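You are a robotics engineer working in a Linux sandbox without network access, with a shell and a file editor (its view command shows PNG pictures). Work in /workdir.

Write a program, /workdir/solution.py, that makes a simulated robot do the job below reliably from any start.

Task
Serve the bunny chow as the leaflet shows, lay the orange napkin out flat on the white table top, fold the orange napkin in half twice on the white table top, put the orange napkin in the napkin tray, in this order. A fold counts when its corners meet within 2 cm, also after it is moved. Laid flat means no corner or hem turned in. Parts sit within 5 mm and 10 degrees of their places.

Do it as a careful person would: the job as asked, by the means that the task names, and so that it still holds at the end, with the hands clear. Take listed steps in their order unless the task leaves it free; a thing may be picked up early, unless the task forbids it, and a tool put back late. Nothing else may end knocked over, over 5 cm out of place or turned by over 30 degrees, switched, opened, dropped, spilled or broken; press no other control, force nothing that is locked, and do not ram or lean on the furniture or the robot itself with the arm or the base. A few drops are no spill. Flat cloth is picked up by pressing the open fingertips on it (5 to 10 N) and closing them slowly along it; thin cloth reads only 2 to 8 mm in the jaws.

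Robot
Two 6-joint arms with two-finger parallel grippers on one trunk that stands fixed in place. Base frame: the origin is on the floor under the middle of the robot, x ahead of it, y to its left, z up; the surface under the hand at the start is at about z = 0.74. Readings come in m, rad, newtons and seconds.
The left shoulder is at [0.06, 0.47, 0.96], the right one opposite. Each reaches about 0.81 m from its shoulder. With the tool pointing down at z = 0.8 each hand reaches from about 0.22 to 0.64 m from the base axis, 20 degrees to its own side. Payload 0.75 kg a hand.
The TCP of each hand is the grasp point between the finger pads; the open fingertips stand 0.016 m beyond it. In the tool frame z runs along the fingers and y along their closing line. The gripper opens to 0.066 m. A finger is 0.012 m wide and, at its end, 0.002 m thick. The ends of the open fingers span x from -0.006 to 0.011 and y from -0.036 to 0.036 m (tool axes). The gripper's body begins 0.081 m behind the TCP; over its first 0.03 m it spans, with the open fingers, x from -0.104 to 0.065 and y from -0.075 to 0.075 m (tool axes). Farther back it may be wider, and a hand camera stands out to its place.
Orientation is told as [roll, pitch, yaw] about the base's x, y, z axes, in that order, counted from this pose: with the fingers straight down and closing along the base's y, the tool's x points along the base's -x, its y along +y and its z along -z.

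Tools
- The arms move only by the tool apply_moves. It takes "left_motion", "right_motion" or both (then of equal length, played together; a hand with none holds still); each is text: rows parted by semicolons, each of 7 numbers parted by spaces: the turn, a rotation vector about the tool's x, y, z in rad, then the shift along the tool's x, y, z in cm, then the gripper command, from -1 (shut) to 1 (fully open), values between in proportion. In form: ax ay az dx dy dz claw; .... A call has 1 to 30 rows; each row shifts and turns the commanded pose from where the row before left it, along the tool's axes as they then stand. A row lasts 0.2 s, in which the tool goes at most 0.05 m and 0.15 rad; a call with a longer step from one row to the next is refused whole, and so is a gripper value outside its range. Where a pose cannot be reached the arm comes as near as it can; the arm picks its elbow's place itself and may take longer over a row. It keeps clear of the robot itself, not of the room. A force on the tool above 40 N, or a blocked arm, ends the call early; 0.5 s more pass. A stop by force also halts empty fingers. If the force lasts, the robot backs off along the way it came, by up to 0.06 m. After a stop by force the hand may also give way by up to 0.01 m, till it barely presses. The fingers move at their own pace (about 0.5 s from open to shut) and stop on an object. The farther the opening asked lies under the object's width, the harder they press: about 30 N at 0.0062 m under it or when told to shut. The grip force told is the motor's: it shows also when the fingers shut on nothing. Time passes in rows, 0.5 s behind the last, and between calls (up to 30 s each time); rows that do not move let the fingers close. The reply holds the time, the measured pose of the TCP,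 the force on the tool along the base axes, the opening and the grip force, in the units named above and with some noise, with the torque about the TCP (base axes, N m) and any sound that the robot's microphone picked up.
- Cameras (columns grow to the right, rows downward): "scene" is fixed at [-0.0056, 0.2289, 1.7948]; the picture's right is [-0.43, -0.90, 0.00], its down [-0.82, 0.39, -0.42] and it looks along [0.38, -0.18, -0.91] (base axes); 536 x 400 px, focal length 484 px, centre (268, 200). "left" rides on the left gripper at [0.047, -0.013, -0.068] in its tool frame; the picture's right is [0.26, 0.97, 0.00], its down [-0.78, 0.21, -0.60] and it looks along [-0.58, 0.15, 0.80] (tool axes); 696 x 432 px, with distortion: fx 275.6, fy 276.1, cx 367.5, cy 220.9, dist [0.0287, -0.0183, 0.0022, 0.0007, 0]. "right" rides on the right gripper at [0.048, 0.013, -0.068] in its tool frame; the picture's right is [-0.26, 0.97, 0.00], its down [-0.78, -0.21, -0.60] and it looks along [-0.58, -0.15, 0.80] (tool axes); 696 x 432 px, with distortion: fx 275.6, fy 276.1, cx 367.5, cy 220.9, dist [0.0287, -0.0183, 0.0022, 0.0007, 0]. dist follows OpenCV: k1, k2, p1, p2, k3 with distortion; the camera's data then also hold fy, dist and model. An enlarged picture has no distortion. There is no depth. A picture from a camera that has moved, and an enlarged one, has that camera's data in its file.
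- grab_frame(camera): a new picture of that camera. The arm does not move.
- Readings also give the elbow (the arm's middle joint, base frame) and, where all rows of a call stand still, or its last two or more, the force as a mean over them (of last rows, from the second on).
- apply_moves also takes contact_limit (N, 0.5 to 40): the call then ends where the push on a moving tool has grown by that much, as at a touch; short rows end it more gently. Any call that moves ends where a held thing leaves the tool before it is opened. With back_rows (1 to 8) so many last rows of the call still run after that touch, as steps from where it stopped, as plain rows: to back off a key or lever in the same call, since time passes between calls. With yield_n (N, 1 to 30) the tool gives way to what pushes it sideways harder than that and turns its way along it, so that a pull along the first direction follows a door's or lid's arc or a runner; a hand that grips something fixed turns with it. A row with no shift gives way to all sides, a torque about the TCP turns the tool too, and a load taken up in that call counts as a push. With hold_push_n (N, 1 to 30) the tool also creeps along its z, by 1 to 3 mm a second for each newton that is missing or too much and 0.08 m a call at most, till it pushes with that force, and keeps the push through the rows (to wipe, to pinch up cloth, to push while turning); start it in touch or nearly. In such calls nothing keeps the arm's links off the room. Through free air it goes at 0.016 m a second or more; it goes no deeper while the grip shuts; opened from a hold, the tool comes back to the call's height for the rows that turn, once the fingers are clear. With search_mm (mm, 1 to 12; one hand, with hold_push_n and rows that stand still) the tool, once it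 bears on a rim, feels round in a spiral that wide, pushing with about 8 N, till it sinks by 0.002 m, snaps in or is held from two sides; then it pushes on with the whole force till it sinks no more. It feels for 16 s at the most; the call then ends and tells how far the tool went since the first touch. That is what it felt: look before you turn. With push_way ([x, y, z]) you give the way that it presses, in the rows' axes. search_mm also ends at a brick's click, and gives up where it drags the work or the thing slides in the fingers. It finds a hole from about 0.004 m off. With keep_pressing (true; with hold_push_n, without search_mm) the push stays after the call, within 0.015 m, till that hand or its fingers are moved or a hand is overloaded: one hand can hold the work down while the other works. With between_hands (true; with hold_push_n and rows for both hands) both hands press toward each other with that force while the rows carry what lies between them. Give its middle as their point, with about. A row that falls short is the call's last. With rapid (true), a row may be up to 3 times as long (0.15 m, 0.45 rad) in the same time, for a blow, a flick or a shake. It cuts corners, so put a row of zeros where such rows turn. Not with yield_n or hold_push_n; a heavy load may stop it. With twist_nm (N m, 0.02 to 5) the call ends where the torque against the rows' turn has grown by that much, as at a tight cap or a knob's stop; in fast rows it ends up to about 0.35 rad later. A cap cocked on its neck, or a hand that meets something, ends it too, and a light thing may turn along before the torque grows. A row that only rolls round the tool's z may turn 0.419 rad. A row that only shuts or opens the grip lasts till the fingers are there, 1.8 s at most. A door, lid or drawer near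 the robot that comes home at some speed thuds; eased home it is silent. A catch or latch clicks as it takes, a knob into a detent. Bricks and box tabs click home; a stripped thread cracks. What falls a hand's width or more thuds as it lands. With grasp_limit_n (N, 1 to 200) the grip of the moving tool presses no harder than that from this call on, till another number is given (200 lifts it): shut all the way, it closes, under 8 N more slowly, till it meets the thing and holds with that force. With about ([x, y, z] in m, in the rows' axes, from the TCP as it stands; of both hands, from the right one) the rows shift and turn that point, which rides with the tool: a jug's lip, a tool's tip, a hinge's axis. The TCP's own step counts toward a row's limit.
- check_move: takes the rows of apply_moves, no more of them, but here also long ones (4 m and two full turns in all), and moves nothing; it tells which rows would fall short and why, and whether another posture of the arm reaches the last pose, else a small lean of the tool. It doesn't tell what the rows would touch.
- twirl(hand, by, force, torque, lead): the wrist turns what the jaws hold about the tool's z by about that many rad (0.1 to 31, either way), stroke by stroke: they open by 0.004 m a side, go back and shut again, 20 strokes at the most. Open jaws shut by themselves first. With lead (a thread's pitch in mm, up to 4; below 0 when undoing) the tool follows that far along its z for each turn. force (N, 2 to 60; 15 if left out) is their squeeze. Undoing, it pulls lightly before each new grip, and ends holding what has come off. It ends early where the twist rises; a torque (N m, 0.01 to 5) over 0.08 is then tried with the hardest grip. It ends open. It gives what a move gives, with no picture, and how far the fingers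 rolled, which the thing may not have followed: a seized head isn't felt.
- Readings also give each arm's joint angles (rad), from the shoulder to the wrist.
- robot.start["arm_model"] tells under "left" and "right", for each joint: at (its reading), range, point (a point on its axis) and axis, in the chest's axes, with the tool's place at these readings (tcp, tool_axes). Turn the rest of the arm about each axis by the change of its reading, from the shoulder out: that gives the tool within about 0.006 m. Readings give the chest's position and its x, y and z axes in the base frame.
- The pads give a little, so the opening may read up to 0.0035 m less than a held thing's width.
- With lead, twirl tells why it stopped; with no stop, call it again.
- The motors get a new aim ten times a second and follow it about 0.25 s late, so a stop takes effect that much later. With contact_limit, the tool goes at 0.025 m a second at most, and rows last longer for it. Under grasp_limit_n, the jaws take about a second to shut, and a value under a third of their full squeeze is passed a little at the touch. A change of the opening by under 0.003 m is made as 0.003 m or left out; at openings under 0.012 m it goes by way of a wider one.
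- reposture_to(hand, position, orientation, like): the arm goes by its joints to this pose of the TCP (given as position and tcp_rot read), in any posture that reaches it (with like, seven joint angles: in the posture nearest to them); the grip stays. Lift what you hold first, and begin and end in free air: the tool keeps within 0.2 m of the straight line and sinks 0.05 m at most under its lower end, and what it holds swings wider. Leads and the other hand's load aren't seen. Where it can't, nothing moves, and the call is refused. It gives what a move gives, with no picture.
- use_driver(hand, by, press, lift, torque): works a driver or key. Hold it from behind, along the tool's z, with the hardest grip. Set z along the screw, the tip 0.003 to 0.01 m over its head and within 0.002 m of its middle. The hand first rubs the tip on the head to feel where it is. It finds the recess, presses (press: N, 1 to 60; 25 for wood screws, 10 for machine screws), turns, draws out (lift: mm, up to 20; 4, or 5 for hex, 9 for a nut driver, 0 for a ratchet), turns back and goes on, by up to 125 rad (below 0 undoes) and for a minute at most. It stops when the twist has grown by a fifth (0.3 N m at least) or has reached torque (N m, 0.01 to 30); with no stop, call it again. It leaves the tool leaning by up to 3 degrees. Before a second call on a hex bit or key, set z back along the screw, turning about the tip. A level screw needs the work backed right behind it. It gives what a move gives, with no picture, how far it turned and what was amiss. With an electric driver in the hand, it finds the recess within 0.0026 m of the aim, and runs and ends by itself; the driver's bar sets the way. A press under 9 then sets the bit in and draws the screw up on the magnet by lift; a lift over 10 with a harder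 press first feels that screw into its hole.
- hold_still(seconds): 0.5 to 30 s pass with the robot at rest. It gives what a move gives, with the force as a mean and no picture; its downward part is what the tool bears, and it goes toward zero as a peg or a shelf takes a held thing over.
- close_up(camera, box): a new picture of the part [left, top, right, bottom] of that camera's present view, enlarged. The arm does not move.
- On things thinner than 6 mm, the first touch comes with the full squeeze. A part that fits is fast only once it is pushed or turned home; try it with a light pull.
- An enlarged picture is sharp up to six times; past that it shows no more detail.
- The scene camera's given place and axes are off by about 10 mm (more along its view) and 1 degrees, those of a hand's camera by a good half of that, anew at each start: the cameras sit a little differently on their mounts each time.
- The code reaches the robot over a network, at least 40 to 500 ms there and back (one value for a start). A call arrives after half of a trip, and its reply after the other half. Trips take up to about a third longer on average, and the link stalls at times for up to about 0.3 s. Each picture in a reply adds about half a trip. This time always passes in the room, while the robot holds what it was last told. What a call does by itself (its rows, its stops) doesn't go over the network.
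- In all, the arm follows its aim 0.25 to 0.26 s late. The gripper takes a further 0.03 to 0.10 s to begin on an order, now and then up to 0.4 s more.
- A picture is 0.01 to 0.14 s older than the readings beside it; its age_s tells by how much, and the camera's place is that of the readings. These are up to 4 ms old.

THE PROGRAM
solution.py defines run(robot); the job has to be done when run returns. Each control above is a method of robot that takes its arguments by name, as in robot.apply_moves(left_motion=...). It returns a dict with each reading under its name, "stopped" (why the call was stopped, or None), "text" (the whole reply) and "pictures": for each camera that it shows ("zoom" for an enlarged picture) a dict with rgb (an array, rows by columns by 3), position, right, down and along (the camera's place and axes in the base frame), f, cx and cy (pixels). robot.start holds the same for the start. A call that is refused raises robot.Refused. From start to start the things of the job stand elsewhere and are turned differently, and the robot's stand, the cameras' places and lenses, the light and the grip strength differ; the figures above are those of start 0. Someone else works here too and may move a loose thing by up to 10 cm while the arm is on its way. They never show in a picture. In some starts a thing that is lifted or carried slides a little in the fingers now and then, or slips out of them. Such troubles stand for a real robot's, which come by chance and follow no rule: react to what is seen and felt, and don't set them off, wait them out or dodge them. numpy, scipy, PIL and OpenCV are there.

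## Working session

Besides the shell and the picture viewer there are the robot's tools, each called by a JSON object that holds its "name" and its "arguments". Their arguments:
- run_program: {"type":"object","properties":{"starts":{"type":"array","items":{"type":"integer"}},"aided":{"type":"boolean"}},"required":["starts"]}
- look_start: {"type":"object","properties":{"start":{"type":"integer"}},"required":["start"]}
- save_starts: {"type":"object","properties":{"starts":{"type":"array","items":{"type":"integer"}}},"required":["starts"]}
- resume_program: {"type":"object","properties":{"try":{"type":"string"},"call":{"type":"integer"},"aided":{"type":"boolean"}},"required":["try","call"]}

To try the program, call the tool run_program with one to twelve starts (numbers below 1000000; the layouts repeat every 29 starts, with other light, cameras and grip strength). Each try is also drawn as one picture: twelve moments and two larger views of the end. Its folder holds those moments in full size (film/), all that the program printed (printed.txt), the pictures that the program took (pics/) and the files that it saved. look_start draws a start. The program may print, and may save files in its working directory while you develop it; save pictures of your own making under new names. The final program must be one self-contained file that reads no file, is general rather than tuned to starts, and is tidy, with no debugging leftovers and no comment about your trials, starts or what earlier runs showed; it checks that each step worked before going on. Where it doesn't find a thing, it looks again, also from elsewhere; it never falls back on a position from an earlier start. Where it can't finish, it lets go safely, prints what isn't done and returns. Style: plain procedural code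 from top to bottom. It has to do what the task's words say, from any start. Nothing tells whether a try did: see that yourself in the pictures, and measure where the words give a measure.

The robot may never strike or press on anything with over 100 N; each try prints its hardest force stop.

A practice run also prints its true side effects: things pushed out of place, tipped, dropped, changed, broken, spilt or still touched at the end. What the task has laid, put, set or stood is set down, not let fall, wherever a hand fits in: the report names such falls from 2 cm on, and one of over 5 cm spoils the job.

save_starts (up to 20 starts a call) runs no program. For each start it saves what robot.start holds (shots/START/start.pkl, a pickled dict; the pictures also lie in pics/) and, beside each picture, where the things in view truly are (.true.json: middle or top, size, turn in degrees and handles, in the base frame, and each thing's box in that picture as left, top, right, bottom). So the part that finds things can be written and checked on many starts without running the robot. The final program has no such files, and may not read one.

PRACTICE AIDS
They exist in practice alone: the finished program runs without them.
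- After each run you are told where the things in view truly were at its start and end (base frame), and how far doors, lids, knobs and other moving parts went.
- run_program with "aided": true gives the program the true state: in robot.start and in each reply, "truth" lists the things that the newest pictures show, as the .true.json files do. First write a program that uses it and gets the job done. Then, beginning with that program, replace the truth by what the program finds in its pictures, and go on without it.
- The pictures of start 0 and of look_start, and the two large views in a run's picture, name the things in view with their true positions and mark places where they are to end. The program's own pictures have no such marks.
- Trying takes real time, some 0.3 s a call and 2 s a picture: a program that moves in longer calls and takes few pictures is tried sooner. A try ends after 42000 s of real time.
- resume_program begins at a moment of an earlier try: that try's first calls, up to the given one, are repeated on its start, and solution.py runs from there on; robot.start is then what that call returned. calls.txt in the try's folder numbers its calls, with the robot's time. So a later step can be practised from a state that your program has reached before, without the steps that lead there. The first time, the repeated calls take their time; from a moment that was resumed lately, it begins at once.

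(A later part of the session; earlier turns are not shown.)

```bash
cd /workdir && cat src/p1_arms.py src/p2_sight.py
```

```text
"""Serve the bunny chow, spread the napkin, fold it twice and put it in its tray.

Lengths are in metres, angles in radians.  A pose of a hand is
[x, y, z, roll, pitch, yaw], with x, y, z the point between its fingertips.
"""
import cv2
import numpy as np
from scipy import ndimage
from scipy.optimize import least_squares
from scipy.spatial.transform import Rotation

HANDS = ("left", "right")
SIDE = {"left": 1.0, "right": -1.0}
TABLE = 0.74
OPENING = 0.066
TIP = np.array([0.0035, 0.0, 0.016])
DOWN = np.diag([-1.0, 1.0, -1.0])
FLANGE = np.array([[0.0, 0.0, 1.0], [0.0, 1.0, 0.0], [-1.0, 0.0, 0.0]])
UPPER_ARM, ELBOW_BEND, FOREARM, WRIST = np.hypot(0.3, 0.06), np.arctan2(0.06, 0.3), 0.3, 0.2
JOINT_LOW = np.array([-2.9, -1.7, 0.2, -2.0, 0.22, -2.9])
JOINT_HIGH = np.array([2.9, 1.15, 2.95, 2.0, 2.1, 2.9])
# A first guess of how far each joint trails its command when it runs backward and forward.
TRAIL = np.array([[-0.002, -0.015, -0.008, -0.002, -0.005, -0.002], [0.002, 0.0, 0.0, 0.002, 0.0, 0.002]])

JOB = {}     # the robot, its last reply and the steps that are done
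ARM = {}     # for each hand: its calibration and what it was last told
PLACE = {}   # for each thing: [x, y, yaw], as last seen
LEVEL = {}   # for each thing that is not on the table top itself: the height of its underside


# ---------------------------------------------------------------- geometry

def turn(axis, angle):
    """Rotation matrices about the x (0), y (1) or z (2) axis."""
    angle = np.asarray(angle, float)
    i, j = (axis + 1) % 3, (axis + 2) % 3
    m = np.zeros(angle.shape + (3, 3))
    m[..., axis, axis] = 1.0
    m[..., i, i] = m[..., j, j] = np.cos(angle)
    m[..., j, i] = np.sin(angle)
    m[..., i, j] = -np.sin(angle)
    return m


def spin(vector):
    return Rotation.from_rotvec(vector).as_matrix()


def spin_of(matrix):
    return Rotation.from_matrix(matrix).as_rotvec()


def wrap(angle, period=2 * np.pi):
    return (angle + period / 2) % period - period / 2


def length(v):
    return np.linalg.norm(v, axis=-1)


def unit(v):
    return v / np.maximum(length(v), 1e-9)[..., None]


def heading(v):
    return np.arctan2(v[..., 1], v[..., 0])


def way(angle):
    return np.stack([np.cos(angle), np.sin(angle)], -1)


def at_height(xy, z):
    xy = np.asarray(xy, float)[..., :2]
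    return np.concatenate([xy, np.broadcast_to(z, xy.shape[:-1])[..., None]], -1)


def attitude(pose):
    """The tool's axes (as columns) at these poses."""
    return turn(2, pose[..., 5]) @ turn(1, pose[..., 4]) @ turn(0, pose[..., 3]) @ DOWN


def make_pose(hand, point, axes):
    """The pose with this point and these axes, its yaw on the turn the wrist can take."""
    pose = np.r_[point, Rotation.from_matrix(axes @ DOWN).as_euler("xyz")]
    outward = bearing(hand, point)
    pose[5] = outward + wrap(pose[5] - outward)
    return pose


def raised(pose, by):
    return pose + np.array([0, 0, by, 0, 0, 0])


def other(hand):
    return "right" if hand == "left" else "left"


# ---------------------------------------------------------------- arms

def bearing(hand, point):
    return heading(np.asarray(point)[..., :2] - ARM[hand]["shoulder"][:2])


def forward(hand, q):
    """TCP and tool axes for these joint angles."""
    waist = turn(2, q[..., 0])
    upper = waist @ turn(1, q[..., 1] + ELBOW_BEND)
    fore = waist @ turn(1, q[..., 1] + q[..., 2] - np.pi / 2)
    axes = fore @ turn(0, q[..., 3]) @ turn(1, q[..., 4]) @ turn(0, q[..., 5]) @ FLANGE
    tcp = UPPER_ARM * upper[..., 2] + FOREARM * fore[..., 0] + WRIST * axes[..., 2]
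    return ARM[hand]["shoulder"] + tcp, axes


def inverse(hand, tcp, axes, longest=UPPER_ARM + FOREARM - 1e-4):
    """Joint angles, elbow up; a pose beyond reach gives the arm stretched towards it."""
    w = tcp - WRIST * axes[..., 2] - ARM[hand]["shoulder"]
    span = np.minimum(length(w), longest)
    rise = np.arctan2(length(w[..., :2]), w[..., 2])
    upper = rise - np.arccos((UPPER_ARM ** 2 + span ** 2 - FOREARM ** 2) / (2 * UPPER_ARM * span))
    fore = np.arctan2(UPPER_ARM * np.cos(upper) - span * np.cos(rise),
                      span * np.sin(rise) - UPPER_ARM * np.sin(upper))
    m = np.swapaxes(turn(2, heading(w)) @ turn(1, fore), -1, -2) @ axes @ FLANGE.T
    return np.stack([heading(w), upper - ELBOW_BEND, fore - upper + ELBOW_BEND + np.pi / 2,
                     np.arctan2(m[..., 1, 0], -m[..., 2, 0]), np.arccos(np.clip(m[..., 0, 0], -1, 1)),
                     np.arctan2(m[..., 0, 1], m[..., 0, 2])], -1)


def joints_for(hand, pose):
    """The joint readings at which the fingertips truly are at this pose."""
    fault, axes = ARM[hand]["fault"], attitude(pose)
    return inverse(hand, pose[..., :3] - axes @ TIP - fault[6:9], axes, 0.602) - fault[:6]


def true_tool(hand, q, fault):
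    """True TCP and axes at these readings.  A fault holds the six joint offsets,
    the shift of the arm's foot, and the shift and turn of the hand's camera."""
    tcp, axes = forward(hand, q + fault[:6])
    return tcp + fault[6:9], axes


def reachable(hand, pose):
    q = joints_for(hand, pose)
    bend = q[..., 2] + ARM[hand]["fault"][2]
    return ((q > JOINT_LOW) & (q < JOINT_HIGH)).all(-1) & (bend > 0.46)


def read_tool(hand, reply):
    angles = np.r_[0.0, 0.0, 0.0, reply[hand + "_tcp_rot"]]
    return np.array(reply[hand + "_position"], float), attitude(angles)


def read_joints(hand):
    return inverse(hand, *read_tool(hand, JOB["reply"]))


def where(hand):
    """The pose at which the fingertips are now."""
    tcp, axes = true_tool(hand, read_joints(hand), ARM[hand]["fault"])
    return make_pose(hand, tcp + axes @ TIP, axes)


def gap(hand):
    return JOB["reply"][hand + "_finger_gap"]


def begin(robot):
    for state in (JOB, ARM, PLACE, LEVEL):
        state.clear()
    JOB.update(robot=robot, reply=robot.start, done=[])
    for hand in HANDS:
        tcp, axes = read_tool(hand, robot.start)
        picture = robot.start["pictures"][hand]
        shoulder = np.add(robot.start["chest position"], robot.start["arm_model"][hand]["point"][1])
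        ARM[hand] = dict(shoulder=shoulder, fault=np.zeros(15), lead=np.zeros(6), trail=TRAIL.copy(), aim=(tcp, axes),
                         opening=gap(hand), white=None, drifted=True,
                         mount=(axes.T @ (picture["position"] - tcp), axes.T @ camera_axes(picture)))
        ARM[hand]["goal"] = where(hand)


def learn_trail(hand, commands, before):
    """Note how far the joints that ran in this move trail their commands."""
    q = read_joints(hand)
    last_step = commands[-1] - commands[max(len(commands) - 4, 0)]
    for trail, sign in zip(ARM[hand]["trail"], (-1, 1)):
        ran = (sign * (q - before) > 0.008) & (sign * last_step > 0.003)
        trail += 0.35 * np.clip(commands[-1] - q - trail, -0.015, 0.015) * ran


def step_towards(aim, tcp, axes):
    """The next aim of a tool, no farther from the last than a row may go."""
    shift, twist = tcp - aim[0], spin_of(aim[1].T @ axes)
    share = 1 / max(1.0, length(shift) / 0.049, length(twist) / 0.148)
    return aim[0] + share * shift, aim[1] @ spin(share * twist)


def play(paths, **options):
    """Run rows of [pose, opening] for one or both hands.  True if nothing stopped them."""
    count = max(len(path) for path in paths.values())
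    for first in range(0, count, 30):
        motions, commands = {}, {}
        for hand, path in paths.items():
            arm = ARM[hand]
            part = np.asarray(path)[np.minimum(np.arange(first, min(first + 30, count)), len(path) - 1)]
            commands[hand] = np.vstack([inverse(hand, *arm["aim"]), joints_for(hand, part[:, :6]) + arm["lead"]])
            aims = [arm["aim"]]
            for tcp, axes in zip(*forward(hand, commands[hand][1:])):
                aims.append(step_towards(aims[-1], tcp, axes))
            rows = [np.r_[spin_of(a.T @ b), a.T @ (q - p) * 100, np.clip(2 * opening / OPENING - 1, -1, 1)]
                    for (p, a), (q, b), opening in zip(aims, aims[1:], part[:, 6])]
            motions[hand + "_motion"] = ";".join(" ".join("%.5f" % v for v in row) for row in rows)
            arm.update(aim=aims[-1], goal=part[-1, :6], opening=part[-1, 6])
        before = {hand: read_joints(hand) for hand in paths}
        reply = JOB["reply"] = JOB["robot"].apply_moves(**motions, **options)
        for hand in paths:
            if reply["stopped"] or "hold_push_n" in options or any(key.startswith(hand + " hand") for key in reply):
                ARM[hand].update(aim=read_tool(hand, reply), goal=where(hand), lead=np.zeros(6), drifted=True)
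            else:
                learn_trail(hand, commands[hand], before[hand])
        if reply["stopped"]:
            return False
    return True


def line(start, end, count, opening):
    """Rows from one pose to another that set off and arrive gently."""
    s = np.arange(1, count + 1) / count
    s = 0.5 * s + 0.25 * (1 - np.cos(np.pi * s))
    return np.c_[start + s[:, None] * (end - start), np.full(count, opening)]


def glide(routes, pace=0.03, opening=None, fine=False, **options):
    """Take the hands together through their lists of poses, by pace per row.
    A fine move keeps the lead that was learnt against the joints' friction."""
    routes = {hand: np.vstack([ARM[hand]["goal"], route]) for hand, route in routes.items()}
    paths = {hand: [] for hand in routes}
    for leg in range(max(len(route) for route in routes.values()) - 1):
        ends = {hand: route[np.minimum([leg, leg + 1], len(route) - 1)] for hand, route in routes.items()}
        count = max(max(length(b[:3] - a[:3]) / pace, length(b[3:] - a[3:]) / min(0.1, 5 * pace))
                    for a, b in ends.values())
        for hand, (a, b) in ends.items():
            width = ARM[hand]["opening"] if opening is None else opening
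            paths[hand].extend(line(a, b, int(count) + 1, width))
    if not fine:
        for hand in routes:
            ARM[hand]["lead"] = np.zeros(6)
    return play(paths, **options)


def creep(poses, pace=0.008):
    """A short, exact move: the command runs ahead of each joint by as much as that joint will trail it."""
    for hand, pose in poses.items():
        arm, q = ARM[hand], read_joints(hand)
        to_go, lag = joints_for(hand, pose) - q, inverse(hand, *arm["aim"]) - q
        back, forth = 0.7 * arm["trail"] + 0.3 * arm["trail"].mean(0)
        lead = np.where(to_go > 0.0015, np.maximum(lag, forth), np.where(to_go < -0.0015, np.minimum(lag, back), lag))
        arm["lead"] = np.clip(lead, -0.06, 0.06)
    return glide(poses, pace, fine=True)


def trim(hands, within, tries=3):
    """Correct these hands sideways, at the height they have got to."""
    for _ in range(tries):
        misses = {hand: where(hand) - ARM[hand]["goal"] for hand in hands}
        astray = {hand: raised(ARM[hand]["goal"], miss[2]) for hand, miss in misses.items()
                  if length(miss[:2]) > within or length(wrap(miss[3:])) > 0.02}
        if not astray:
            return
        creep(astray)


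def renew_aim(hand):
    """After a touch the commanded pose is known only roughly: set it anew, in free air."""
    arm = ARM[hand]
    if arm["drifted"]:
        tcp, axes = arm["aim"]
        try:
            JOB["reply"] = JOB["robot"].reposture_to(
                hand=hand, position=tcp.tolist(), like=JOB["reply"][hand + "_joint angles"],
                orientation=Rotation.from_matrix(axes @ DOWN).as_euler("xyz").tolist())
            arm["drifted"] = False
        except JOB["robot"].Refused:
            pass


def set_opening(hands, opening, rows=1, **options):
    """Move the fingers to this opening in so many rows, with the hands still."""
    steps = np.arange(1, rows + 1) / rows
    return play({hand: [np.r_[ARM[hand]["goal"], gap(hand) + s * (opening - gap(hand))] for s in steps]
                 for hand in hands}, **options)


def rest_pose(hand):
    return np.array([0.3, 0.46 * SIDE[hand], 1.0, 0.0, 0.0, 0.0])


# ---------------------------------------------------------------- pictures

def camera_axes(picture):
    u, _, v = np.linalg.svd(np.array([picture["right"], picture["down"], picture["along"]], float).T)
    return u @ v


def camera_at(hand, tcp, axes, fault):
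    """Place and axes of a hand's camera when its tool is here."""
    offset, mounted = ARM[hand]["mount"]
    return tcp + axes @ (offset + fault[9:12]), axes @ spin(fault[12:15]) @ mounted


def project(view, points):
    local = (points - view["eye"]) @ view["axes"]
    return local[..., :2] / np.maximum(local[..., 2:], 1e-4) * view["focal"] + view["centre"]


def sample(image, pixels, outside=np.nan):
    pixels = np.clip(pixels, -9, 9999).astype(np.float32)
    return cv2.remap(image, pixels[..., 0], pixels[..., 1], cv2.INTER_LINEAR, borderValue=(outside,) * 3)


def finger_points(opening, sign, back):
    """The four corners of a finger's cross-section, so far behind its end (tool frame)."""
    inner, outer = opening / 2 + 0.092 * back, opening / 2 + 0.0017 + 0.407 * back
    near, far, z = 0.0085 + 0.204 * back, -0.0014 - 0.352 * back, TIP[2] - back
    return np.array([[near, sign * outer, z], [near, sign * inner, z], [far, sign * inner, z], [far, sign * outer, z]])


def place_view(view):
    """Work out where a picture was taken from, and which part of it the fingers leave free."""
    hand, fault = view["hand"], ARM[view["hand"]]["fault"]
    tcp, axes = true_tool(hand, view["joints"], fault)
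    view["eye"], view["axes"] = camera_at(hand, tcp, axes, fault)
    view["tool"] = (tcp + axes @ TIP, axes)
    free = view["inside"].copy()
    for sign in (-1, 1):
        wedge = np.vstack([finger_points(view["gap"], sign, back) for back in (0.0, 0.07)])
        root = np.vstack([finger_points(view["gap"], sign, back) for back in (0.033, 0.07)])
        root = np.vstack([root, finger_points(view["gap"] + 0.03, sign, 0.047), finger_points(view["gap"] + 0.05, sign, 0.06)])
        for points in (wedge, root):
            outline = cv2.convexHull(np.clip(project(view, tcp + points @ axes.T), -3000, 3000).astype(np.int32))
            cv2.fillConvexPoly(free, outline, 0)
    view["free"] = cv2.erode(free, np.ones((7, 7), np.uint8)) > 0
    return view


def table_colour(rgb, cast):
    """The colour of the white table in this picture; cast is its hue, if that is known."""
    pixels = cv2.blur(rgb, (5, 5))[::4, ::4].reshape(-1, 3) + 1.0
    if cast is not None:
        grey = np.ptp(np.log(pixels / cast), axis=1) < 0.07
        grey &= pixels[:, 1] > 0.5 * cast[1]
        if grey.mean() < 0.1:
            return cast
        pixels = pixels[grey]
    colour = np.median(pixels[pixels[:, 2] >= np.percentile(pixels[:, 2], 75)], 0)
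    return colour if cast is None else cast / cast[1] * colour[1]


def make_view(hand, picture):
    """A hand camera's picture, freed of distortion and measured against the table's colour.
    'tone' holds brightness, redness and yellowness as differences, 'hue' as log ratios."""
< truncated lines 361-485 >
...       (0.097, -0.0394), (0.0515, -0.0394), (0.0515, -0.049), (-0.0177, -0.049)])
# The leaflet's steps in their order: each part's place on the board and the height of its underside.
SEATS = {"loaf": (-0.064, 0.0, 0.009), "plug": (-0.064, 0.0, 0.06), "chutney": (0.076, 0.05, 0.009),
         "carrot": (0.012, 0.05, 0.009), "raita": (0.044, -0.004, 0.009), "spoon": (0.0397, -0.056, 0.009)}
DISHES = ("chutney", "carrot", "raita")
# Half length, half width, corner radius and height.
SIZE = {"board": (0.112, 0.083, 0.01, BOARD_TOP), "tray": (0.1025, 0.1025, 0.012, 0.028),
        "loaf": (0.029, 0.038, 0.004, 0.06), "plug": (0.02, 0.028, 0.005, 0.024),
        "spoon": (0.0555, 0.015, 0.012, 0.012), "heap": (0.07, 0.07, 0.07, 0.06),
        **{dish: (0.0222, 0.0222, 0.0222, 0.032) for dish in DISHES}}
FOOTPRINT = {name: rounded(*size[:3]) for name, size in SIZE.items()}
PERIOD = {"board": np.pi, "tray": np.pi / 2, "loaf": np.pi, "plug": np.pi, "spoon": 2 * np.pi}
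CAVITY = rounded(0.022, 0.03, 0.0001)
HANDLE = np.array([(-0.0555, -1.0), (-0.02, -1.0), (0.018, -0.8), (0.018, 0.8), (-0.02, 1.0), (-0.0555, 1.0)])
BOWL = circle(1.0) * [0.0205, 0.015]
# Convex bodies, each as (loop, height) rings.
BODIES = {"board": [[(FOOTPRINT["board"], 0.0), (FOOTPRINT["board"], BOARD_TOP)]],
          "tray": [[(FOOTPRINT["tray"] * 0.976, 0.001), (FOOTPRINT["tray"], 0.026)]],
          "loaf": [[(FOOTPRINT["loaf"], 0.0), (FOOTPRINT["loaf"], 0.06)]],
          "plug": [[(rounded(0.02 - inset, 0.028 - inset, 0.005 - inset), z)
                    for inset, z in ((0.002, 0.001), (0.0, 0.005), (0.0, 0.019), (0.002, 0.023))]],
          "spoon": [[(HANDLE * [1, 0.0058 * np.sin(a)], 0.006 - 0.0058 * np.cos(a)) for a in np.arange(1, 6) * np.pi / 6],
                    [(BOWL * 0.75 + [0.035, 0], 0.001), (BOWL + [0.035, 0], 0.009)]],
          **{dish: [[(circle(0.019), 0.0), (FOOTPRINT[dish], 0.031)]] for dish in DISHES}}
ANY_WAY = (np.nan,) * 3
FILLING = {"chutney": (-2.5, 3, 0), "carrot": (-1, 5, 0), "raita": (2, -4, 6)}


def edges_of(name, eye, bread=ANY_WAY):
    """The edges of a thing that show from this eye, in the thing's frame (origin under its middle)."""
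    outlines = [silhouette(eye, *rings) for rings in BODIES[name]]
    if name == "board":
        hollows = [rounded(0.0302, 0.0392, 0.0001, SEATS["loaf"][:2]), SPOON_SLOT] + [circle(0.0202, SEATS[d][:2]) for d in DISHES]
        return np.vstack([edge_points(outlines[0], (-4, 0, 0), 0.004)]
                         + [edge_points(at_height(loop, BOARD_TOP), (-10, 0, 0), 0.004) for loop in hollows])
    if name == "tray":
        return edge_points(outlines[0], (0, 0, 7), 0.005)
    if name == "loaf":
        return np.vstack([edge_points(outlines[0], bread, 0.003), edge_points(at_height(CAVITY, 0.06), (-3, 2, 0), 0.002)])
    if name == "plug":
        return edge_points(outlines[0], bread, 0.002)
    if name == "spoon":
        rows = [edge_points(loop, (0, 2, 6), 0.002) for loop in outlines]
        return np.vstack([mine[depth_in(as_seen(eye, theirs), as_seen(eye, mine)) < -0.001] for mine, theirs in zip(rows, outlines[::-1])])
    mouth = at_height(circle(0.0194), 0.0315)
    filling = edge_points(at_height(circle(0.0184), 0.023), FILLING[name], 0.002)
    rim = at_height(circle(0.0225), 0.0315) if name == "carrot" else at_height(circle(0.021), 0.0325)
    return np.vstack([filling[depth_in(as_seen(eye, mouth), as_seen(eye, filling)) > 0.001],
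                      edge_points(mouth, (-5, 0, 0), 0.002), edge_points(rim, (4, 0, 0), 0.002)])


# ---------------------------------------------------------------- fitting shapes to pictures

def find_edges(view, tone, points, directions, contrasts, reach):
    """Search across each expected edge.  Gives the pixel found, the edge's normal and its strength."""
    pixels = project(view, points)
    along = unit(project(view, points + 0.001 * directions) - pixels)
    normal = np.c_[-along[:, 1], along[:, 0]]
    steps = np.arange(-reach - 1.5, reach + 1.6, 0.5)
    probes = pixels[:, None] + normal[:, None] * steps[:, None]
    profile = sum(sample(tone, probes + side * along[:, None]) for side in (-1.2, 0.0, 1.2)) / 3
    drop, steps = profile[:, :-4] - profile[:, 4:], steps[2:-2]
    drop = np.where(np.isnan(contrasts[:, :1]), length(drop * [3, 5, 7]), (drop * contrasts[:, None]).sum(-1))
    visible = ~np.isnan(drop[:, len(steps) // 2])
    drop = np.nan_to_num(drop)
    peak = (drop[:, 1:-1] >= drop[:, :-2]) & (drop[:, 1:-1] >= drop[:, 2:])
    best = (peak * np.sqrt(np.clip(drop[:, 1:-1], 0, 2)) * (1 - 0.5 * (steps[1:-1] / reach) ** 2)).argmax(1) + 1
    before, top, after = (drop[np.arange(len(best)), best + k] for k in (-1, 0, 1))
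    offset = steps[best] + np.clip(0.25 * (before - after) / np.minimum(before - 2 * top + after, -1e-6), -0.5, 0.5)
    strength = np.where((top > 0.25) & (top >= before) & (top >= after), np.minimum(top, 1.0), 0.0)
    return pixels + normal * offset[:, None], normal, strength * visible, visible


def fit_shape(view, shape, origin, axes, spread, reaches=(8, 4, 2, 2), free=None):
    """Shift and turn a shape (a function of the eye, giving edge rows) onto a picture.
    The spread says how far it may go along and about its own axes.  Gives its origin and axes,
    the share of its visible edges that were met, their number, and the fit's information."""
    tone = np.where((view["free"] if free is None else free)[..., None], view["tone"], np.nan).astype(np.float32)
    prior, moved = np.diag(1 / np.square(spread)), np.zeros(6)
    for reach in reaches:
        edges = shape(axes.T @ (view["eye"] - origin))
        found, normal, strength, visible = find_edges(view, tone, origin + edges[:, :3] @ axes.T,
                                                    edges[:, 3:6] @ axes.T, edges[:, 6:], reach)
        for _ in range(4):
            points = origin + edges[:, :3] @ axes.T
            local = (points - view["eye"]) @ view["axes"]
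            depth = np.maximum(local[:, 2:], 0.01)
            pull = normal * view["focal"] / depth
            pull = np.c_[pull, -(pull * local[:, :2] / depth).sum(1)] @ view["axes"].T @ axes
            jacobian = np.c_[pull, np.cross(edges[:, :3], pull)]
            miss = ((found - project(view, points)) * normal).sum(1) * visible
            scale = max(0.5, reach / 4)
            weight = strength / (1 + (miss / scale) ** 2) / scale ** 2 / 4
            information = jacobian.T @ (jacobian * weight[:, None])
            step = np.linalg.solve(information + prior, jacobian.T @ (weight * miss) - prior @ moved)
            origin, axes, moved = origin + axes @ step[:3], axes @ spin(step[3:]), moved + step
    met = int(((strength > 0) & (np.abs(miss) < 1.0)).sum())
    return dict(origin=origin, axes=axes, share=met / max(visible.sum(), 1), met=met, information=information)


def fit_thing(view, name, origin, axes, spread, **options):
    bread = (0, 0, 10) if origin[2] < TABLE + 0.005 else (8, 0, 0) if origin[2] > TABLE + 0.04 else ANY_WAY
    return fit_shape(view, lambda eye: edges_of(name, eye, bread), origin, axes, spread, **options)


def lying_at(place):
    return at_height(place, TABLE), turn(2, place[2])


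def laid(loop, place):
    """A loop, given in a thing's frame, on the table's plan."""
    return place[:2] + np.asarray(loop) @ turn(2, place[2])[:2, :2].T


def outline(name):
    return at_height(laid(FOOTPRINT[name], PLACE[name]), TABLE)


def place_of(fit):
    return np.r_[fit["origin"][:2], heading(fit["axes"][:, 0])]


# For each thing, its patch of colour: stuff, height, loops, the stuff around it (or any other) and that margin's width.
PATCH = {"board": ("dark wood", BOARD_TOP, [FOOTPRINT["board"]], "table", 0.025),
         "tray": ("pale wood", 0.02, [FOOTPRINT["tray"]], "table", 0.025),
         "loaf": ("orange", 0.058, [CAVITY * 0.95], "bread", 0.007),
         "plug": ("bread", 0.018, [FOOTPRINT["plug"]], None, 0.016),
         "spoon": ("pale wood", 0.007, [HANDLE * [1, 0.0055], BOWL + [0.035, 0]], None, 0.01),
         "chutney": ("chutney", 0.027, [circle(0.017)], None, 0.014),
         "carrot": ("orange", 0.027, [circle(0.017)], None, 0.014),
         "raita": ("raita", 0.027, [circle(0.017)], None, 0.014)}


def spot(views, name, low, high, level=0.0, avoid=()):
    """The place in this area where the pictures look most like the thing, and a score up to 1."""
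    stuff, z, loops, around, width = PATCH[name]
    step = 0.004 if name in ("board", "tray") else 0.002
    half = int((length(FOOTPRINT[name]).max() + width) / step) + 1
    points = at_height(grid(np.asarray(low) - half * step, np.asarray(high) + half * step, step), TABLE + level + z)
    inner = from_above(views, [likeness(view, stuff) for view in views], points)
    outer = from_above(views, [likeness(view, around) for view in views], points) if around else 1 - inner
    inner, outer = np.nan_to_num(inner, nan=0.3), np.nan_to_num(outer, nan=0.5)
    middles = points[half:-half, half:-half]
    allowed = np.all([distance_to(thing, middles)[0] > 0.008 for thing in avoid], axis=0)
    best = (np.r_[np.add(low, high) / 2, 0.0], 0.0)
    for yaw in np.arange(0, PERIOD.get(name, 0.1), 0.1):
        mask = np.zeros((2 * half + 1,) * 2, np.uint8)
        for loop in loops:
            cv2.fillConvexPoly(mask, np.round((laid(loop, np.r_[0, 0, yaw])[:, ::-1] / step + half) * 16).astype(np.int32), 1, shift=4)
        away = cv2.distanceTransform(1 - mask, cv2.DIST_L2, 3) * step
        score = allowed * 1.0
        for image, kernel in ((inner, mask), (outer, (away > step) & (away < width))):
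            score = score * cv2.matchTemplate(image, (kernel / kernel.sum()).astype(np.float32), cv2.TM_CCORR)
        if score.max() > best[1]:
            best = (np.r_[middles[np.unravel_index(score.argmax(), score.shape)][:2], yaw], float(score.max()))
    return best


def without(view, bodies):
    """The free part of a picture, less these (name, origin, axes) bodies."""
    free = view["free"].astype(np.uint8)
    for name, origin, axes in bodies:
        for rings in BODIES[name]:
            points = origin + np.vstack([at_height(loop, z) for loop, z in rings]) @ axes.T
            outline = cv2.convexHull(np.clip(project(view, points), -3000, 3000).astype(np.int32))
            cv2.fillConvexPoly(free, outline, 0)
            cv2.polylines(free, [outline], True, 0, 9)
    return free > 0


def body_of(name):
    origin, axes = lying_at(PLACE[name])
    return name, origin + [0, 0, LEVEL.get(name, 0.0)], axes


def measure(view, name, reach, held=(), tilt=0.008):
    """Find a thing within this reach of its last place and fit its edges.  Gives the fit, if it is sound."""
    places, level = [PLACE[name]], LEVEL.get(name, 0.0)
    if reach:
        others = [thing for thing in PLACE if thing in PATCH and thing != name and name != "board" and not (level and thing in ("board", "loaf"))]
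        guess, score = spot([view], name, PLACE[name][:2] - reach, PLACE[name][:2] + reach, level, others)
        guess[2] = PLACE[name][2] + wrap(guess[2] - PLACE[name][2], PERIOD.get(name, 1e-9))
        places += [guess] * (score > 0.2)
    on_top = [body_of(part) for part in on_board() if name == "board" or (name, part) == ("loaf", "plug")]
    free = without(view, [*held, *on_top])
    spread = [0.01, 0.01, 0.002 + tilt / 30, tilt, tilt, 0.1 if name in PERIOD else 0.001]
    fit = max((fit_thing(view, name, at_height(place, TABLE + level), turn(2, place[2]), spread, reaches=(14, 8, 4, 2, 2), free=free)
               for place in places), key=lambda fit: fit["met"])
    if fit["share"] < 0.5 or fit["met"] * fit["share"] < (30 if name in ("board", "tray") else 18):
        return None
    settle(name, place_of(fit))
    return fit


def on_board():
    return [part for part in LEVEL if LEVEL[part] > 0]


def settle(name, place):
    """Note a thing's place; the parts on the board go with the board."""
    place = np.r_[place[:2], PLACE[name][2] + wrap(place[2] - PLACE[name][2])]
    if name == "board":
        for part in on_board():
            PLACE[part] = np.r_[laid(own_frame(PLACE[name], PLACE[part]), place), PLACE[part][2] + place[2] - PLACE[name][2]]
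    PLACE[name] = place


def own_frame(place, points):
    return (points[..., :2] - place[:2]) @ turn(2, place[2])[:2, :2]


def distance_to(name, points):
    """How far these points lie beside a thing, and how far above it."""
    half_x, half_y, radius, height = SIZE[name]
    beyond = np.abs(own_frame(PLACE[name], points)) - [half_x - radius, half_y - radius]
    beside = length(np.maximum(beyond, 0)) + np.minimum(beyond.max(-1), 0) - radius
    return beside, points[..., 2] - TABLE - LEVEL.get(name, 0.0) - height


# The leaflet leans back from its lower edge, whose middle and direction are its place.
LEAFLET_HALF, LEAFLET_HEIGHT, LEAFLET_SLOPE = 0.21, 0.265, 0.45


def before_leaflet(points):
    return LEAFLET_SLOPE * (points[..., 2] - TABLE) - own_frame(PLACE["leaflet"], points)[..., 0]


def behind_leaflet(eye, points):
    if "leaflet" not in PLACE:
        return np.zeros(points.shape[:-1], bool)
    ahead, beyond = before_leaflet(eye), np.minimum(before_leaflet(points), 0)
    crossing = eye + (points - eye) * (ahead / (ahead - beyond + 1e-9))[..., None]
    return (beyond < 0) & (np.abs(own_frame(PLACE["leaflet"], crossing)[..., 1]) < LEAFLET_HALF + 0.015)


def find_leaflet(views):
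    """Its lower edge shows as the nearest thin dark line of its length on the table."""
    step, best = 0.0015, (0.0, None)
    points = at_height(grid((0.42, -0.7), (0.85, 0.6), step), TABLE + 0.002)
    valleys = []
    for view in views:
        light = cv2.GaussianBlur(sample(np.where(view["free"], view["hue"][..., 0], np.nan), project(view, points)), (5, 3), 0)
        beside = np.minimum(light[:-6], light[6:])
        valleys.append((beside - light[3:-3]) * (beside > -0.6))
    valleys, points = np.array(valleys), points[3:-3]
    seen = (~np.isnan(valleys)).sum(0)
    line_like = np.nan_to_num(np.clip(valleys / 0.08, -0.3, 1)).sum(0) / np.maximum(seen, 1)
    line_like = ndimage.maximum_filter1d(line_like, 3, axis=0).astype(np.float32)
    span = int(2 * LEAFLET_HALF / step)
    for yaw in np.arange(-0.3, 0.3, 0.008):
        shear = np.array([[1, 0, 0], [-np.tan(yaw), 1, np.tan(yaw) * points.shape[1] / 2]])
        straight = cv2.warpAffine(line_like, shear, line_like.shape[::-1], flags=cv2.WARP_INVERSE_MAP | cv2.INTER_LINEAR)
        score = cv2.blur(straight, (span, 1), borderType=cv2.BORDER_CONSTANT)
        score = score - 0.5 * (cv2.blur(straight, (span + 80, 1), borderType=cv2.BORDER_CONSTANT) * (span + 80) - score * span) / 80
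        row, column = np.unravel_index(score.argmax(), score.shape)
        if score.max() > best[0]:
            x, y = points[row, column, :2]
            best = (float(score.max()), np.array([x - np.tan(yaw) * (column - points.shape[1] / 2) * step - 0.003, y, yaw]))
    return best[1], best[0]
```

```bash
cd /workdir && cat src/p7_napkin.py
```

```text
# ---------------------------------------------------------------- seeing the napkin

def cloth_map(views, middle, radius, step):
    """A grid of points on the table, and how much each looks like the napkin; NaN where it is not seen."""
    points = at_height(grid(middle - radius, middle + radius, step), TABLE + 0.002)
    like = from_above(views, [likeness(view, "cloth") for view in views], points)
    for name in ("board", "tray"):
        like[distance_to(name, points)[0] < 0.004] = 0.0
    return points[..., :2], like


def find_corners(views, middle, radius, step=0.002):
    """Square corners of the cloth that lie flat on the table, as rows of [x, y, the way inward, score]."""
    half = int(0.04 / step)
    points, like = cloth_map(views, middle, radius + half * step, step)
    like, points = np.nan_to_num(like, nan=0.5), points[half:-half, half:-half]
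    offsets, angles, scores = grid((-half * step,) * 2, ((half + 0.5) * step,) * 2, step), np.arange(0, 2 * np.pi, 0.08), []
    for angle in angles:
        u, v = offsets @ way(angle - np.pi / 4), offsets @ way(angle + np.pi / 4)
        zones = [(like, (np.minimum(u, v) > 0.001) & (np.maximum(u, v) < 0.009))]
        for across, along in ((u, v), (v, u)):
            zones += [(image, (np.abs(across - side) < 0.002) & (np.abs(along - 0.018) < 0.018)) for image, side in ((like, 0.003), (1 - like, -0.003))]
        scores.append(np.prod([cv2.matchTemplate(image, (zone / zone.sum()).astype(np.float32), cv2.TM_CCORR) for image, zone in zones], 0))
    best, inward = np.max(scores, 0), angles[np.argmax(scores, 0)]
    peaks = (best == ndimage.maximum_filter(best, half)) & (best > 0.3)
    return np.c_[points[peaks], inward[peaks], best[peaks]][np.argsort(-best[peaks])]


def see_napkin():
    """Look down on the napkin until all of its outline has been seen.  Gives the pictures, or None."""
    for shift in (None, 0.03, -0.04):
        if shift or JOB["cloth"] is None:
            for hand in HANDS:
                travel(hand, overview_poses(hand, (shift or 0.0) * SIDE[hand])[0])
            JOB["cloth"] = find_cloth(overview(HANDS, shift or 0.0), (0.15, -0.4), (0.8, 0.7))
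        if JOB["cloth"] is None:
            continue
        middle = (JOB["cloth"].min(0) + JOB["cloth"].max(0)) / 2
        views, targets = [], [middle + [0.06, -0.03], middle + [-0.06, 0.0]]
        while targets and len(views) < 5:
            views.append(look_at("left", targets.pop(), 0.35))
            JOB["cloth"] = find_cloth(views, middle - 0.3, middle + 0.3, 0.002)
            if JOB["cloth"] is not None and not targets:
                around = JOB["cloth"] + 0.012 * unit(JOB["cloth"] - JOB["cloth"].mean(0))
                hidden = np.isnan(from_above(views, [likeness(view, "table") for view in views], at_height(around[None], TABLE))[0])
                targets = [around[hidden][hidden.sum() // 2]] if hidden.sum() > 2 else []
        if JOB["cloth"] is not None:
            return views
    return None


DIAGONAL = 0.416


def cloth_box():
    """The middle and the turn of the smallest rectangle around the napkin."""
    middle, _, degrees = cv2.minAreaRect((JOB["cloth"] * 1000).astype(np.float32))
    return np.r_[np.array(middle) / 1000, wrap(np.radians(degrees), np.pi / 2)]


def cloth_share():
    """The share of its full area that the napkin covers."""
    return cv2.contourArea((JOB["cloth"] * 1000).astype(np.float32)) / (1000 * NAPKIN) ** 2


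def spread_corners(views):
    """The corners of the spread napkin: far left, near left, near right, far right.
    For one that is turned in, the middle of the fold stands in with a score of 0."""
    box = cloth_box()
    found, corners = find_corners(views, box[:2], 0.24), []
    for outward in box[2] + np.pi / 4 + np.arange(4) * np.pi / 2:
        out, aside = own_frame(np.r_[box[:2], outward], JOB["cloth"]).T
        tip = JOB["cloth"][out.argmax()]
        near = found[(length(found[:, :2] - tip) < 0.016) & (np.abs(wrap(found[:, 2] - outward - np.pi)) < 0.5)]
        corners.append(near[0] if len(near) else np.r_[JOB["cloth"][(out - 0.25 * np.abs(aside)).argmax()], outward + np.pi, 0.0])
    return np.array(corners)


def side_lengths(corners):
    return np.sort(length(corners[:, :2] - np.roll(corners[:, :2], 1, 0)))


def blunt_corners():
    """Where the napkin's outline juts out, as rows like those of find_corners: a corner may be turned in there."""
    hull = cv2.approxPolyDP(cv2.convexHull((JOB["cloth"] * 1000).astype(np.float32)), 11, True)[:, 0] / 1000
    inward = unit(np.roll(hull, 1, 0) - hull) + unit(np.roll(hull, -1, 0) - hull)
    return np.c_[hull, heading(inward), 0.1 * length(inward)][length(inward) > 0.7]


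def heap_corners(views):
    """The true corners that show on the crumpled napkin, and the blunt ones between them."""
    found = find_corners(views, JOB["cloth"].mean(0), 0.24)[:8]
    return np.vstack([found, *(corner for corner in blunt_corners() if (length(found[:, :2] - corner[:2]) > 0.03).all())])


def choose_corners(views, lifts, facing):
    """The corners to lift the napkin by, for each hand, and whether they end its far (1) or near (-1) hem; the hem that was
    held last is shunned.  The more lifts were in vain, the more is left to chance, and now and then one hand shakes the napkin out."""
    spread = cloth_share() > 0.6
    found = spread_corners(views) if spread else heap_corners(views)
    farness = -0.6 * facing * min(lifts, 3) + 0.2 if spread else 5 / (1 + lifts ** 2)
    merit = found[:, 3] + farness * found[:, 0] + JOB["dice"].normal(0, 0.05 * min(lifts, 5), len(found))
    print('   found', found.round(2).tolist())  #D
    pairs = [(merit[i] + merit[j] + 6 * min(length(a - b), 0.24) + a[1] - b[1], i, j) for i, a in enumerate(found[:, :2])
             for j, b in enumerate(found[:, :2]) if 0.13 < length(a - b) < NAPKIN + 0.02 and a[1] - b[1] > 0.3 * length(a - b)]
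    if not pairs or (lifts + 1) % (6 if spread else 4) == 0:
        corner = found[merit.argmax()]
        return {"left" if corner[1] > JOB["spot"][1] - 0.05 else "right": corner}, 1
    left, right = found[list(max(pairs)[1:])]
    aside = own_frame(np.r_[left[:2], heading(right[:2] - left[:2])], JOB["cloth"].mean(0))[1]
    return {"left": left, "right": right}, 1 if aside < 0 else -1


# ---------------------------------------------------------------- handling the napkin

MOST_LIFTS = 16
PINCH = 0.036
LEAN = -0.45
# The way of a hand that lets the napkin hang and draws it down: how far ahead of the napkin's place it is, and its height.
HANGING = np.array([(-0.11, 0.31), (-0.163, 0.29), (-0.078, 0.188), (0.022, 0.104), (0.128, 0.05), (0.122, 0.02)])


def cloth_pose(hand, point, height, yaw, opening=0.0, lean=0.0):
    """The pose nearest to this lean that reaches this point with this yaw, and its cost.  For a pinch, the fingertips are level."""
    angles = combinations(np.arange(-0.9, 0.91, 0.075) if opening < PINCH / 2 else [0.0], np.arange(-0.9, 0.91, 0.075), [yaw])
    poses = unwound(hand, np.c_[np.tile(at_height(point, TABLE + height), (len(angles), 1)), angles])
    cost = awkwardness(hand, poses, np.full(len(poses), opening), ["heap"]) + (angles[:, :2] - [0, lean]) ** 2 @ [4 + 800 * opening, 4]
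    return poses[cost.argmin()], cost.min()


def holds(hands):
    return all(gap(hand) > 0.001 for hand in hands)


def close_along(openings):
    """Close the fingers slowly to these openings while the hands creep, which keeps them closing evenly against the cloth."""
    rows = int(max(gap(hand) - opening for hand, opening in openings.items()) / 0.006) + 1
    return play({hand: [np.r_[raised(ARM[hand]["goal"], 0.0001 * step), gap(hand) + (opening - gap(hand)) * step / rows]
                        for step in range(1, rows + 1)] for hand, opening in openings.items()})


def gather(poses, openings, rests):
    """Press the open fingertips on the cloth and close them along it to the openings that are to remain: a ridge rises between them."""
    for hand in poses:
        ARM[hand]["opening"] = openings[hand]
    glide({hand: raised(pose, 0.04) for hand, pose in poses.items()}, pace=0.015, grasp_limit_n=200)
    lower(poses, [0.022, 0.01, 0.003])
    for _ in range(3):
        press(poses, 7.0, 0.012)
        print('   touch', *[(str(((where(h) - poses[h]) * 1e3).round()[:3].astype(int)) + ' %.0fN %.0f' % (push_felt(h), gap(h) * 1e3)) for h in poses], end='')  #D
        if close_along(rests) or all(gap(hand) < rest + 0.004 for hand, rest in rests.items()):
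            break
    print(' loose', [round(gap(h) * 1e3) for h in poses], end='')  #D


def shut(hands):
    """Shut the fingers on the ridge between them.  True if all hands hold it."""
    if max(map(gap, hands)) > 0.017:
        close_along(dict.fromkeys(hands, 0.013))
    for _ in range(3):
        play({hand: [np.r_[raised(ARM[hand]["goal"], 0.0001), 0.0]] for hand in hands})
        if all(JOB["reply"][hand + "_grasp_force"] > 15 or gap(hand) < 0.004 for hand in hands):
            break
    print(' gap', [(gap(h), round(JOB['reply'][h + '_grasp_force'])) for h in hands], _, [round((where(h)[2] - TABLE) * 1e3) for h in hands])  #D
    return holds(hands)


def lift_off(hands, height=0.07):
    glide({hand: raised(where(hand), height) for hand in hands}, pace=0.015)
    for hand in hands:
        renew_aim(hand)


def smooth_down(poses, shift=(0.0, 0.0)):
    """Set the pinched cloth down, and stroke the pinch flat with the fingers, which open as the hands go on by this shift."""
    lower(poses, [0.014, 0.003])
    press(poses, 4.0, 0.012)
    steps = np.linspace(0.3, 1, 8)[:, None]
    play({hand: np.r_[ARM[hand]["goal"], 0.0] + steps * np.r_[shift, 0, 0, 0, 0, PINCH + 0.01] for hand in poses})
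    lift_off(poses)


def hover(poses):
    """Bring the open hands over these poses; a hand that has none goes out of the way."""
    for hand in HANDS:
        if hand not in poses:
            park(hand)
    for hand in sorted(poses, key=lambda hand: abs(ARM[hand]["goal"][1])):
        travel(hand, raised(backed(poses[hand], 0.06), 0.02), OPENING, skip=["heap"])


def closer_corner(hand, corner):
    """A corner as this hand's own camera shows it; the corner as given if only cloth is seen there, else None."""
    view = look(hand)
    found = find_corners([view], corner[:2], 0.02)
    if len(found) and found[0, 3] > 0.45 and abs(wrap(found[0, 2] - corner[2])) < 0.5:
        print('   corner', hand, (found[0] - corner).round(3))  #D
        return found[0]
    like = np.nan_to_num(cloth_map([view], corner[:2] + 0.03 * way(corner[2]), 0.01, 0.002)[1], nan=1.0).mean()
    print('   no corner', hand, like, found[:1])  #D
    return corner if like > 0.5 else None


def corner_pose(hand, corner, facing):
    """The pose and cost of a pinch at this corner whose ridge runs about along the hem to the other hand."""
    hem, side = corner[2] + np.array([1, -1]) * facing * SIDE[hand] * np.pi / 4
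    plans = []
    for twist in np.arange(-0.6, 0.61, 0.15):
        inset = np.array([0.013, 0.005]) + PINCH / 2 * np.abs([np.sin(twist), np.cos(twist)])
        pose, cost = cloth_pose(hand, corner[:2] + inset @ way(np.array([hem, side])), 0.0, hem + twist, PINCH, LEAN)
        plans.append((pose, cost + 4 * abs(twist)))
    return min(plans, key=lambda plan: plan[1])


def slide(route, opening=0.0):
    """Press the fingertips on the cloth at the first of these poses and slide it along the table through the others."""
    hover(route[0])
    glide({hand: raised(pose, 0.04) for hand, pose in route[0].items()}, pace=0.015, opening=opening)
    lower(route[0], [0.022, 0.012, 0.004])
    for poses in route[1:]:
        press(poses, 4.0, 0.012)
        glide({hand: raised(pose, 0.003) for hand, pose in poses.items()}, pace=0.01, fine=True)
    lift_off(route[0])


def stroke(start, shift):
    """Draw this point of the cloth along the table, with the hand that reaches it best."""
    plans = []
    for hand in HANDS:
        yaw = bearing(hand, start + shift / 2)
        (first, first_cost), (last, last_cost) = (cloth_pose(hand, point, 0.0, yaw) for point in (start, start + shift))
        plans.append((first_cost + last_cost, hand, first, last))
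    cost, hand, first, last = min(plans, key=lambda plan: plan[0])
    print('   stroke', hand, round(cost, 1), first[:2], shift)  #D
    if cost < 100:
        slide([{hand: first}, {hand: last}])


def outward_stroke(hand, corner, inward, pull):
    """The first and last pose of a fingertip that draws this corner outward, from as near to it as the hand reaches."""
    plans = []
    for inset, twist in combinations([0.016, 0.04, 0.07, 0.1], [-0.8, 0.0, 0.8]):
        last, cost = cloth_pose(hand, corner + (inset - pull) * inward, 0.0, bearing(hand, corner) + twist)
        first = last + np.r_[pull * inward, 0, 0, 0, 0]
        plans.append((cost + strain(hand, first) + 150 * inset, first, last))
    print('   pull', hand, round(min(p[0] for p in plans), 1), round(pull, 3))  #D
    return min(plans, key=lambda plan: plan[0])[1:]


def tighten(corners, diagonal, rather):
    """Draw the ridges out of the napkin: two fingertips pull the ends of its slacker diagonal apart; of two alike, rather this one."""
    slacks = diagonal - length(corners[:2, :2] - corners[2:, :2])
    first = (slacks + 0.012 * (corners[:2, 3] * corners[2:, 3] == 0) + 0.008 * (np.arange(2) == rather)).argmax()
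    ends, pull = corners[[first, first + 2]], np.clip(slacks[first] / 2 + 0.004, 0.008, 0.028)
    across = ends[1, :2] - ends[0, :2]
    strokes = {hand: outward_stroke(hand, end[:2], SIDE[hand] * unit(across), pull) for hand, end in zip(HANDS, ends)}
    slide([{hand: strokes[hand][step] for hand in HANDS} for step in (0, 1)])


def work_place(yaw):
    """Where the napkin is to lie for both hands to reach it, turned so."""
    return np.r_[JOB["spot"][0], min(JOB["spot"][1], 0.0) if yaw else JOB["spot"][1], yaw]


def is_astray(yaw):
    """True if the napkin lies too far from its place, or too much askew."""
    off = cloth_box() - work_place(yaw)
    return length(off[:2]) > 0.05 or abs(wrap(off[2], np.pi / 2)) > 0.25


def shift_napkin(yaw, new_yaw):
    """Slide the napkin to its place and turn it from about one yaw to another, with a fingertip of each hand."""
    places = np.linspace(cloth_box() + [0.0, 0.0, yaw], work_place(new_yaw), 7 if new_yaw != yaw else 4)
    slide([{hand: cloth_pose(hand, laid([0.0, SIDE[hand] * 0.12], place), 0.0, place[2] + np.pi / 2)[0] for hand in HANDS} for place in places])
    JOB["cloth"] = places[-1, :2] + circle(0.1)


def poses_over_spot(hands, ahead, aside, height, opening=0.0):
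    """These hands, leaning outward, so far ahead of the middle of the napkin's place and each so far to its own side."""
    return {hand: cloth_pose(hand, JOB["spot"] + [ahead, SIDE[hand] * aside], height, -SIDE[hand] * np.pi / 2, opening, LEAN)[0] for hand in hands}


def hands_span():
    return length(where("left")[:2] - where("right")[:2])


def hang_taut(ahead, height):
    """Lift the napkin and part the hands until the hem between them holds them back.  Gives the span at which it is just taut."""
    start = min(0.22, hands_span())
    glide(poses_over_spot(HANDS, ahead, start / 2, height), pace=0.02)
    for span in np.arange(start + 0.008, 0.33, 0.008):
        if not holds(HANDS):
            break
        creep(poses_over_spot(HANDS, ahead, span / 2, height))
        if span - hands_span() > 0.0035:
            break
    return hands_span() - 0.004


def hang_and_lay(hands, facing):
    """Let the napkin hang free from the corners in hand and draw it down onto its place:
    by two corners along a side, by one along the diagonal."""
    span = hang_taut(HANGING[0][0] * facing, HANGING[0][1]) if len(hands) == 2 else None
    print('   span', span, [gap(h) for h in HANDS]); nap()  #D
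    hands = [hand for hand in hands if holds([hand])]
    for hand in HANDS:
        if hand not in hands:
            park(hand)
    if not hands:
        JOB["cloth"] = None
        return
    ahead, height = HANGING.T
    steps = np.c_[ahead * facing, np.full(len(ahead), span / 2), height] if len(hands) == 2 else np.c_[ahead, ahead, 1.3 * height]
    route = [poses_over_spot(hands, *step) for step in steps]
    glide({hand: [poses[hand] for poses in route[:-1]] for hand in hands}, pace=0.02)
    glide(route[-1], pace=0.01)
    nap()  #D
    smooth_down(poses_over_spot(hands, *steps[-1, :2], 0.0, PINCH / 3), (0.023 * np.sign(steps[-1, 0]), 0.0))
    JOB["cloth"] = JOB["spot"] + circle(0.1)


def take_corners(corners, facing):
    """Pinch these corners, each with its hand, and lift them a little.  True if all are still held."""
    hover({hand: corner_pose(hand, corner, facing)[0] for hand, corner in corners.items()})
    seen = {hand: closer_corner(hand, corner) for hand, corner in corners.items()}
    if any(corner is None for corner in seen.values()):
        return False
    poses = {hand: corner_pose(hand, corner, facing)[0] for hand, corner in seen.items()}
    print('   take', poses)  #D
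    gather(poses, dict.fromkeys(poses, PINCH), dict.fromkeys(poses, 0.013))
    if shut(poses):
        glide({hand: raised(where(hand), 0.09) for hand in poses}, pace=0.015)
        print('   tested', [gap(h) for h in poses])  #D
        if holds(poses):
            return True
    smooth_down(poses)
    return False


def lay_flat():
    """Spread the napkin on its place.  Gives the pictures in which it is seen to lie flat there, or None."""
    pulls, lifts, facing = 0, 0, 1
    while lifts < MOST_LIFTS:
        views = see_napkin()
        if views is None:
            return None
        corners, share = spread_corners(views), cloth_share()
        slack = max(DIAGONAL - length(corners[:2, :2] - corners[2:, :2]).min(), 0.293 - side_lengths(corners)[0])
        nap('LAY share %.3f slack %.0f %s' % (share, slack * 1e3, corners[:, 3].round(2))); topmap('lay', views, cloth_box()[:2], marks=corners[:, :2])  #D
        if share > 0.75 and pulls < 5 and is_astray(0.0):
            pulls += 1
            shift_napkin(0.0, 0.0)
        elif corners[:, 3].min() > 0 and share > 0.935 - 0.007 * pulls and slack < 0.01 + 0.002 * pulls:
            return views
        elif share > 0.75 + 0.04 * min(pulls, 3) and pulls < 5:
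            pulls += 1
            tighten(corners, DIAGONAL, pulls % 2)
        else:
            (corners, facing), pulls, lifts = choose_corners(views, lifts, facing), 0, lifts + 1
            print('   pair', facing, {h: c.round(3) for h, c in corners.items()})  #D
            cost, hand = max((corner_pose(hand, corner, facing)[1], hand) for hand, corner in corners.items())
            if cost > 3:
                start = corners[hand][:2] + 0.02 * way(corners[hand][2])
                stroke(start, np.clip(JOB["spot"] + [0.05 * facing, SIDE[hand] * 0.12] - start, -0.08, 0.08))
            elif take_corners(corners, facing):
                hang_and_lay(list(corners), facing)
    return None
```

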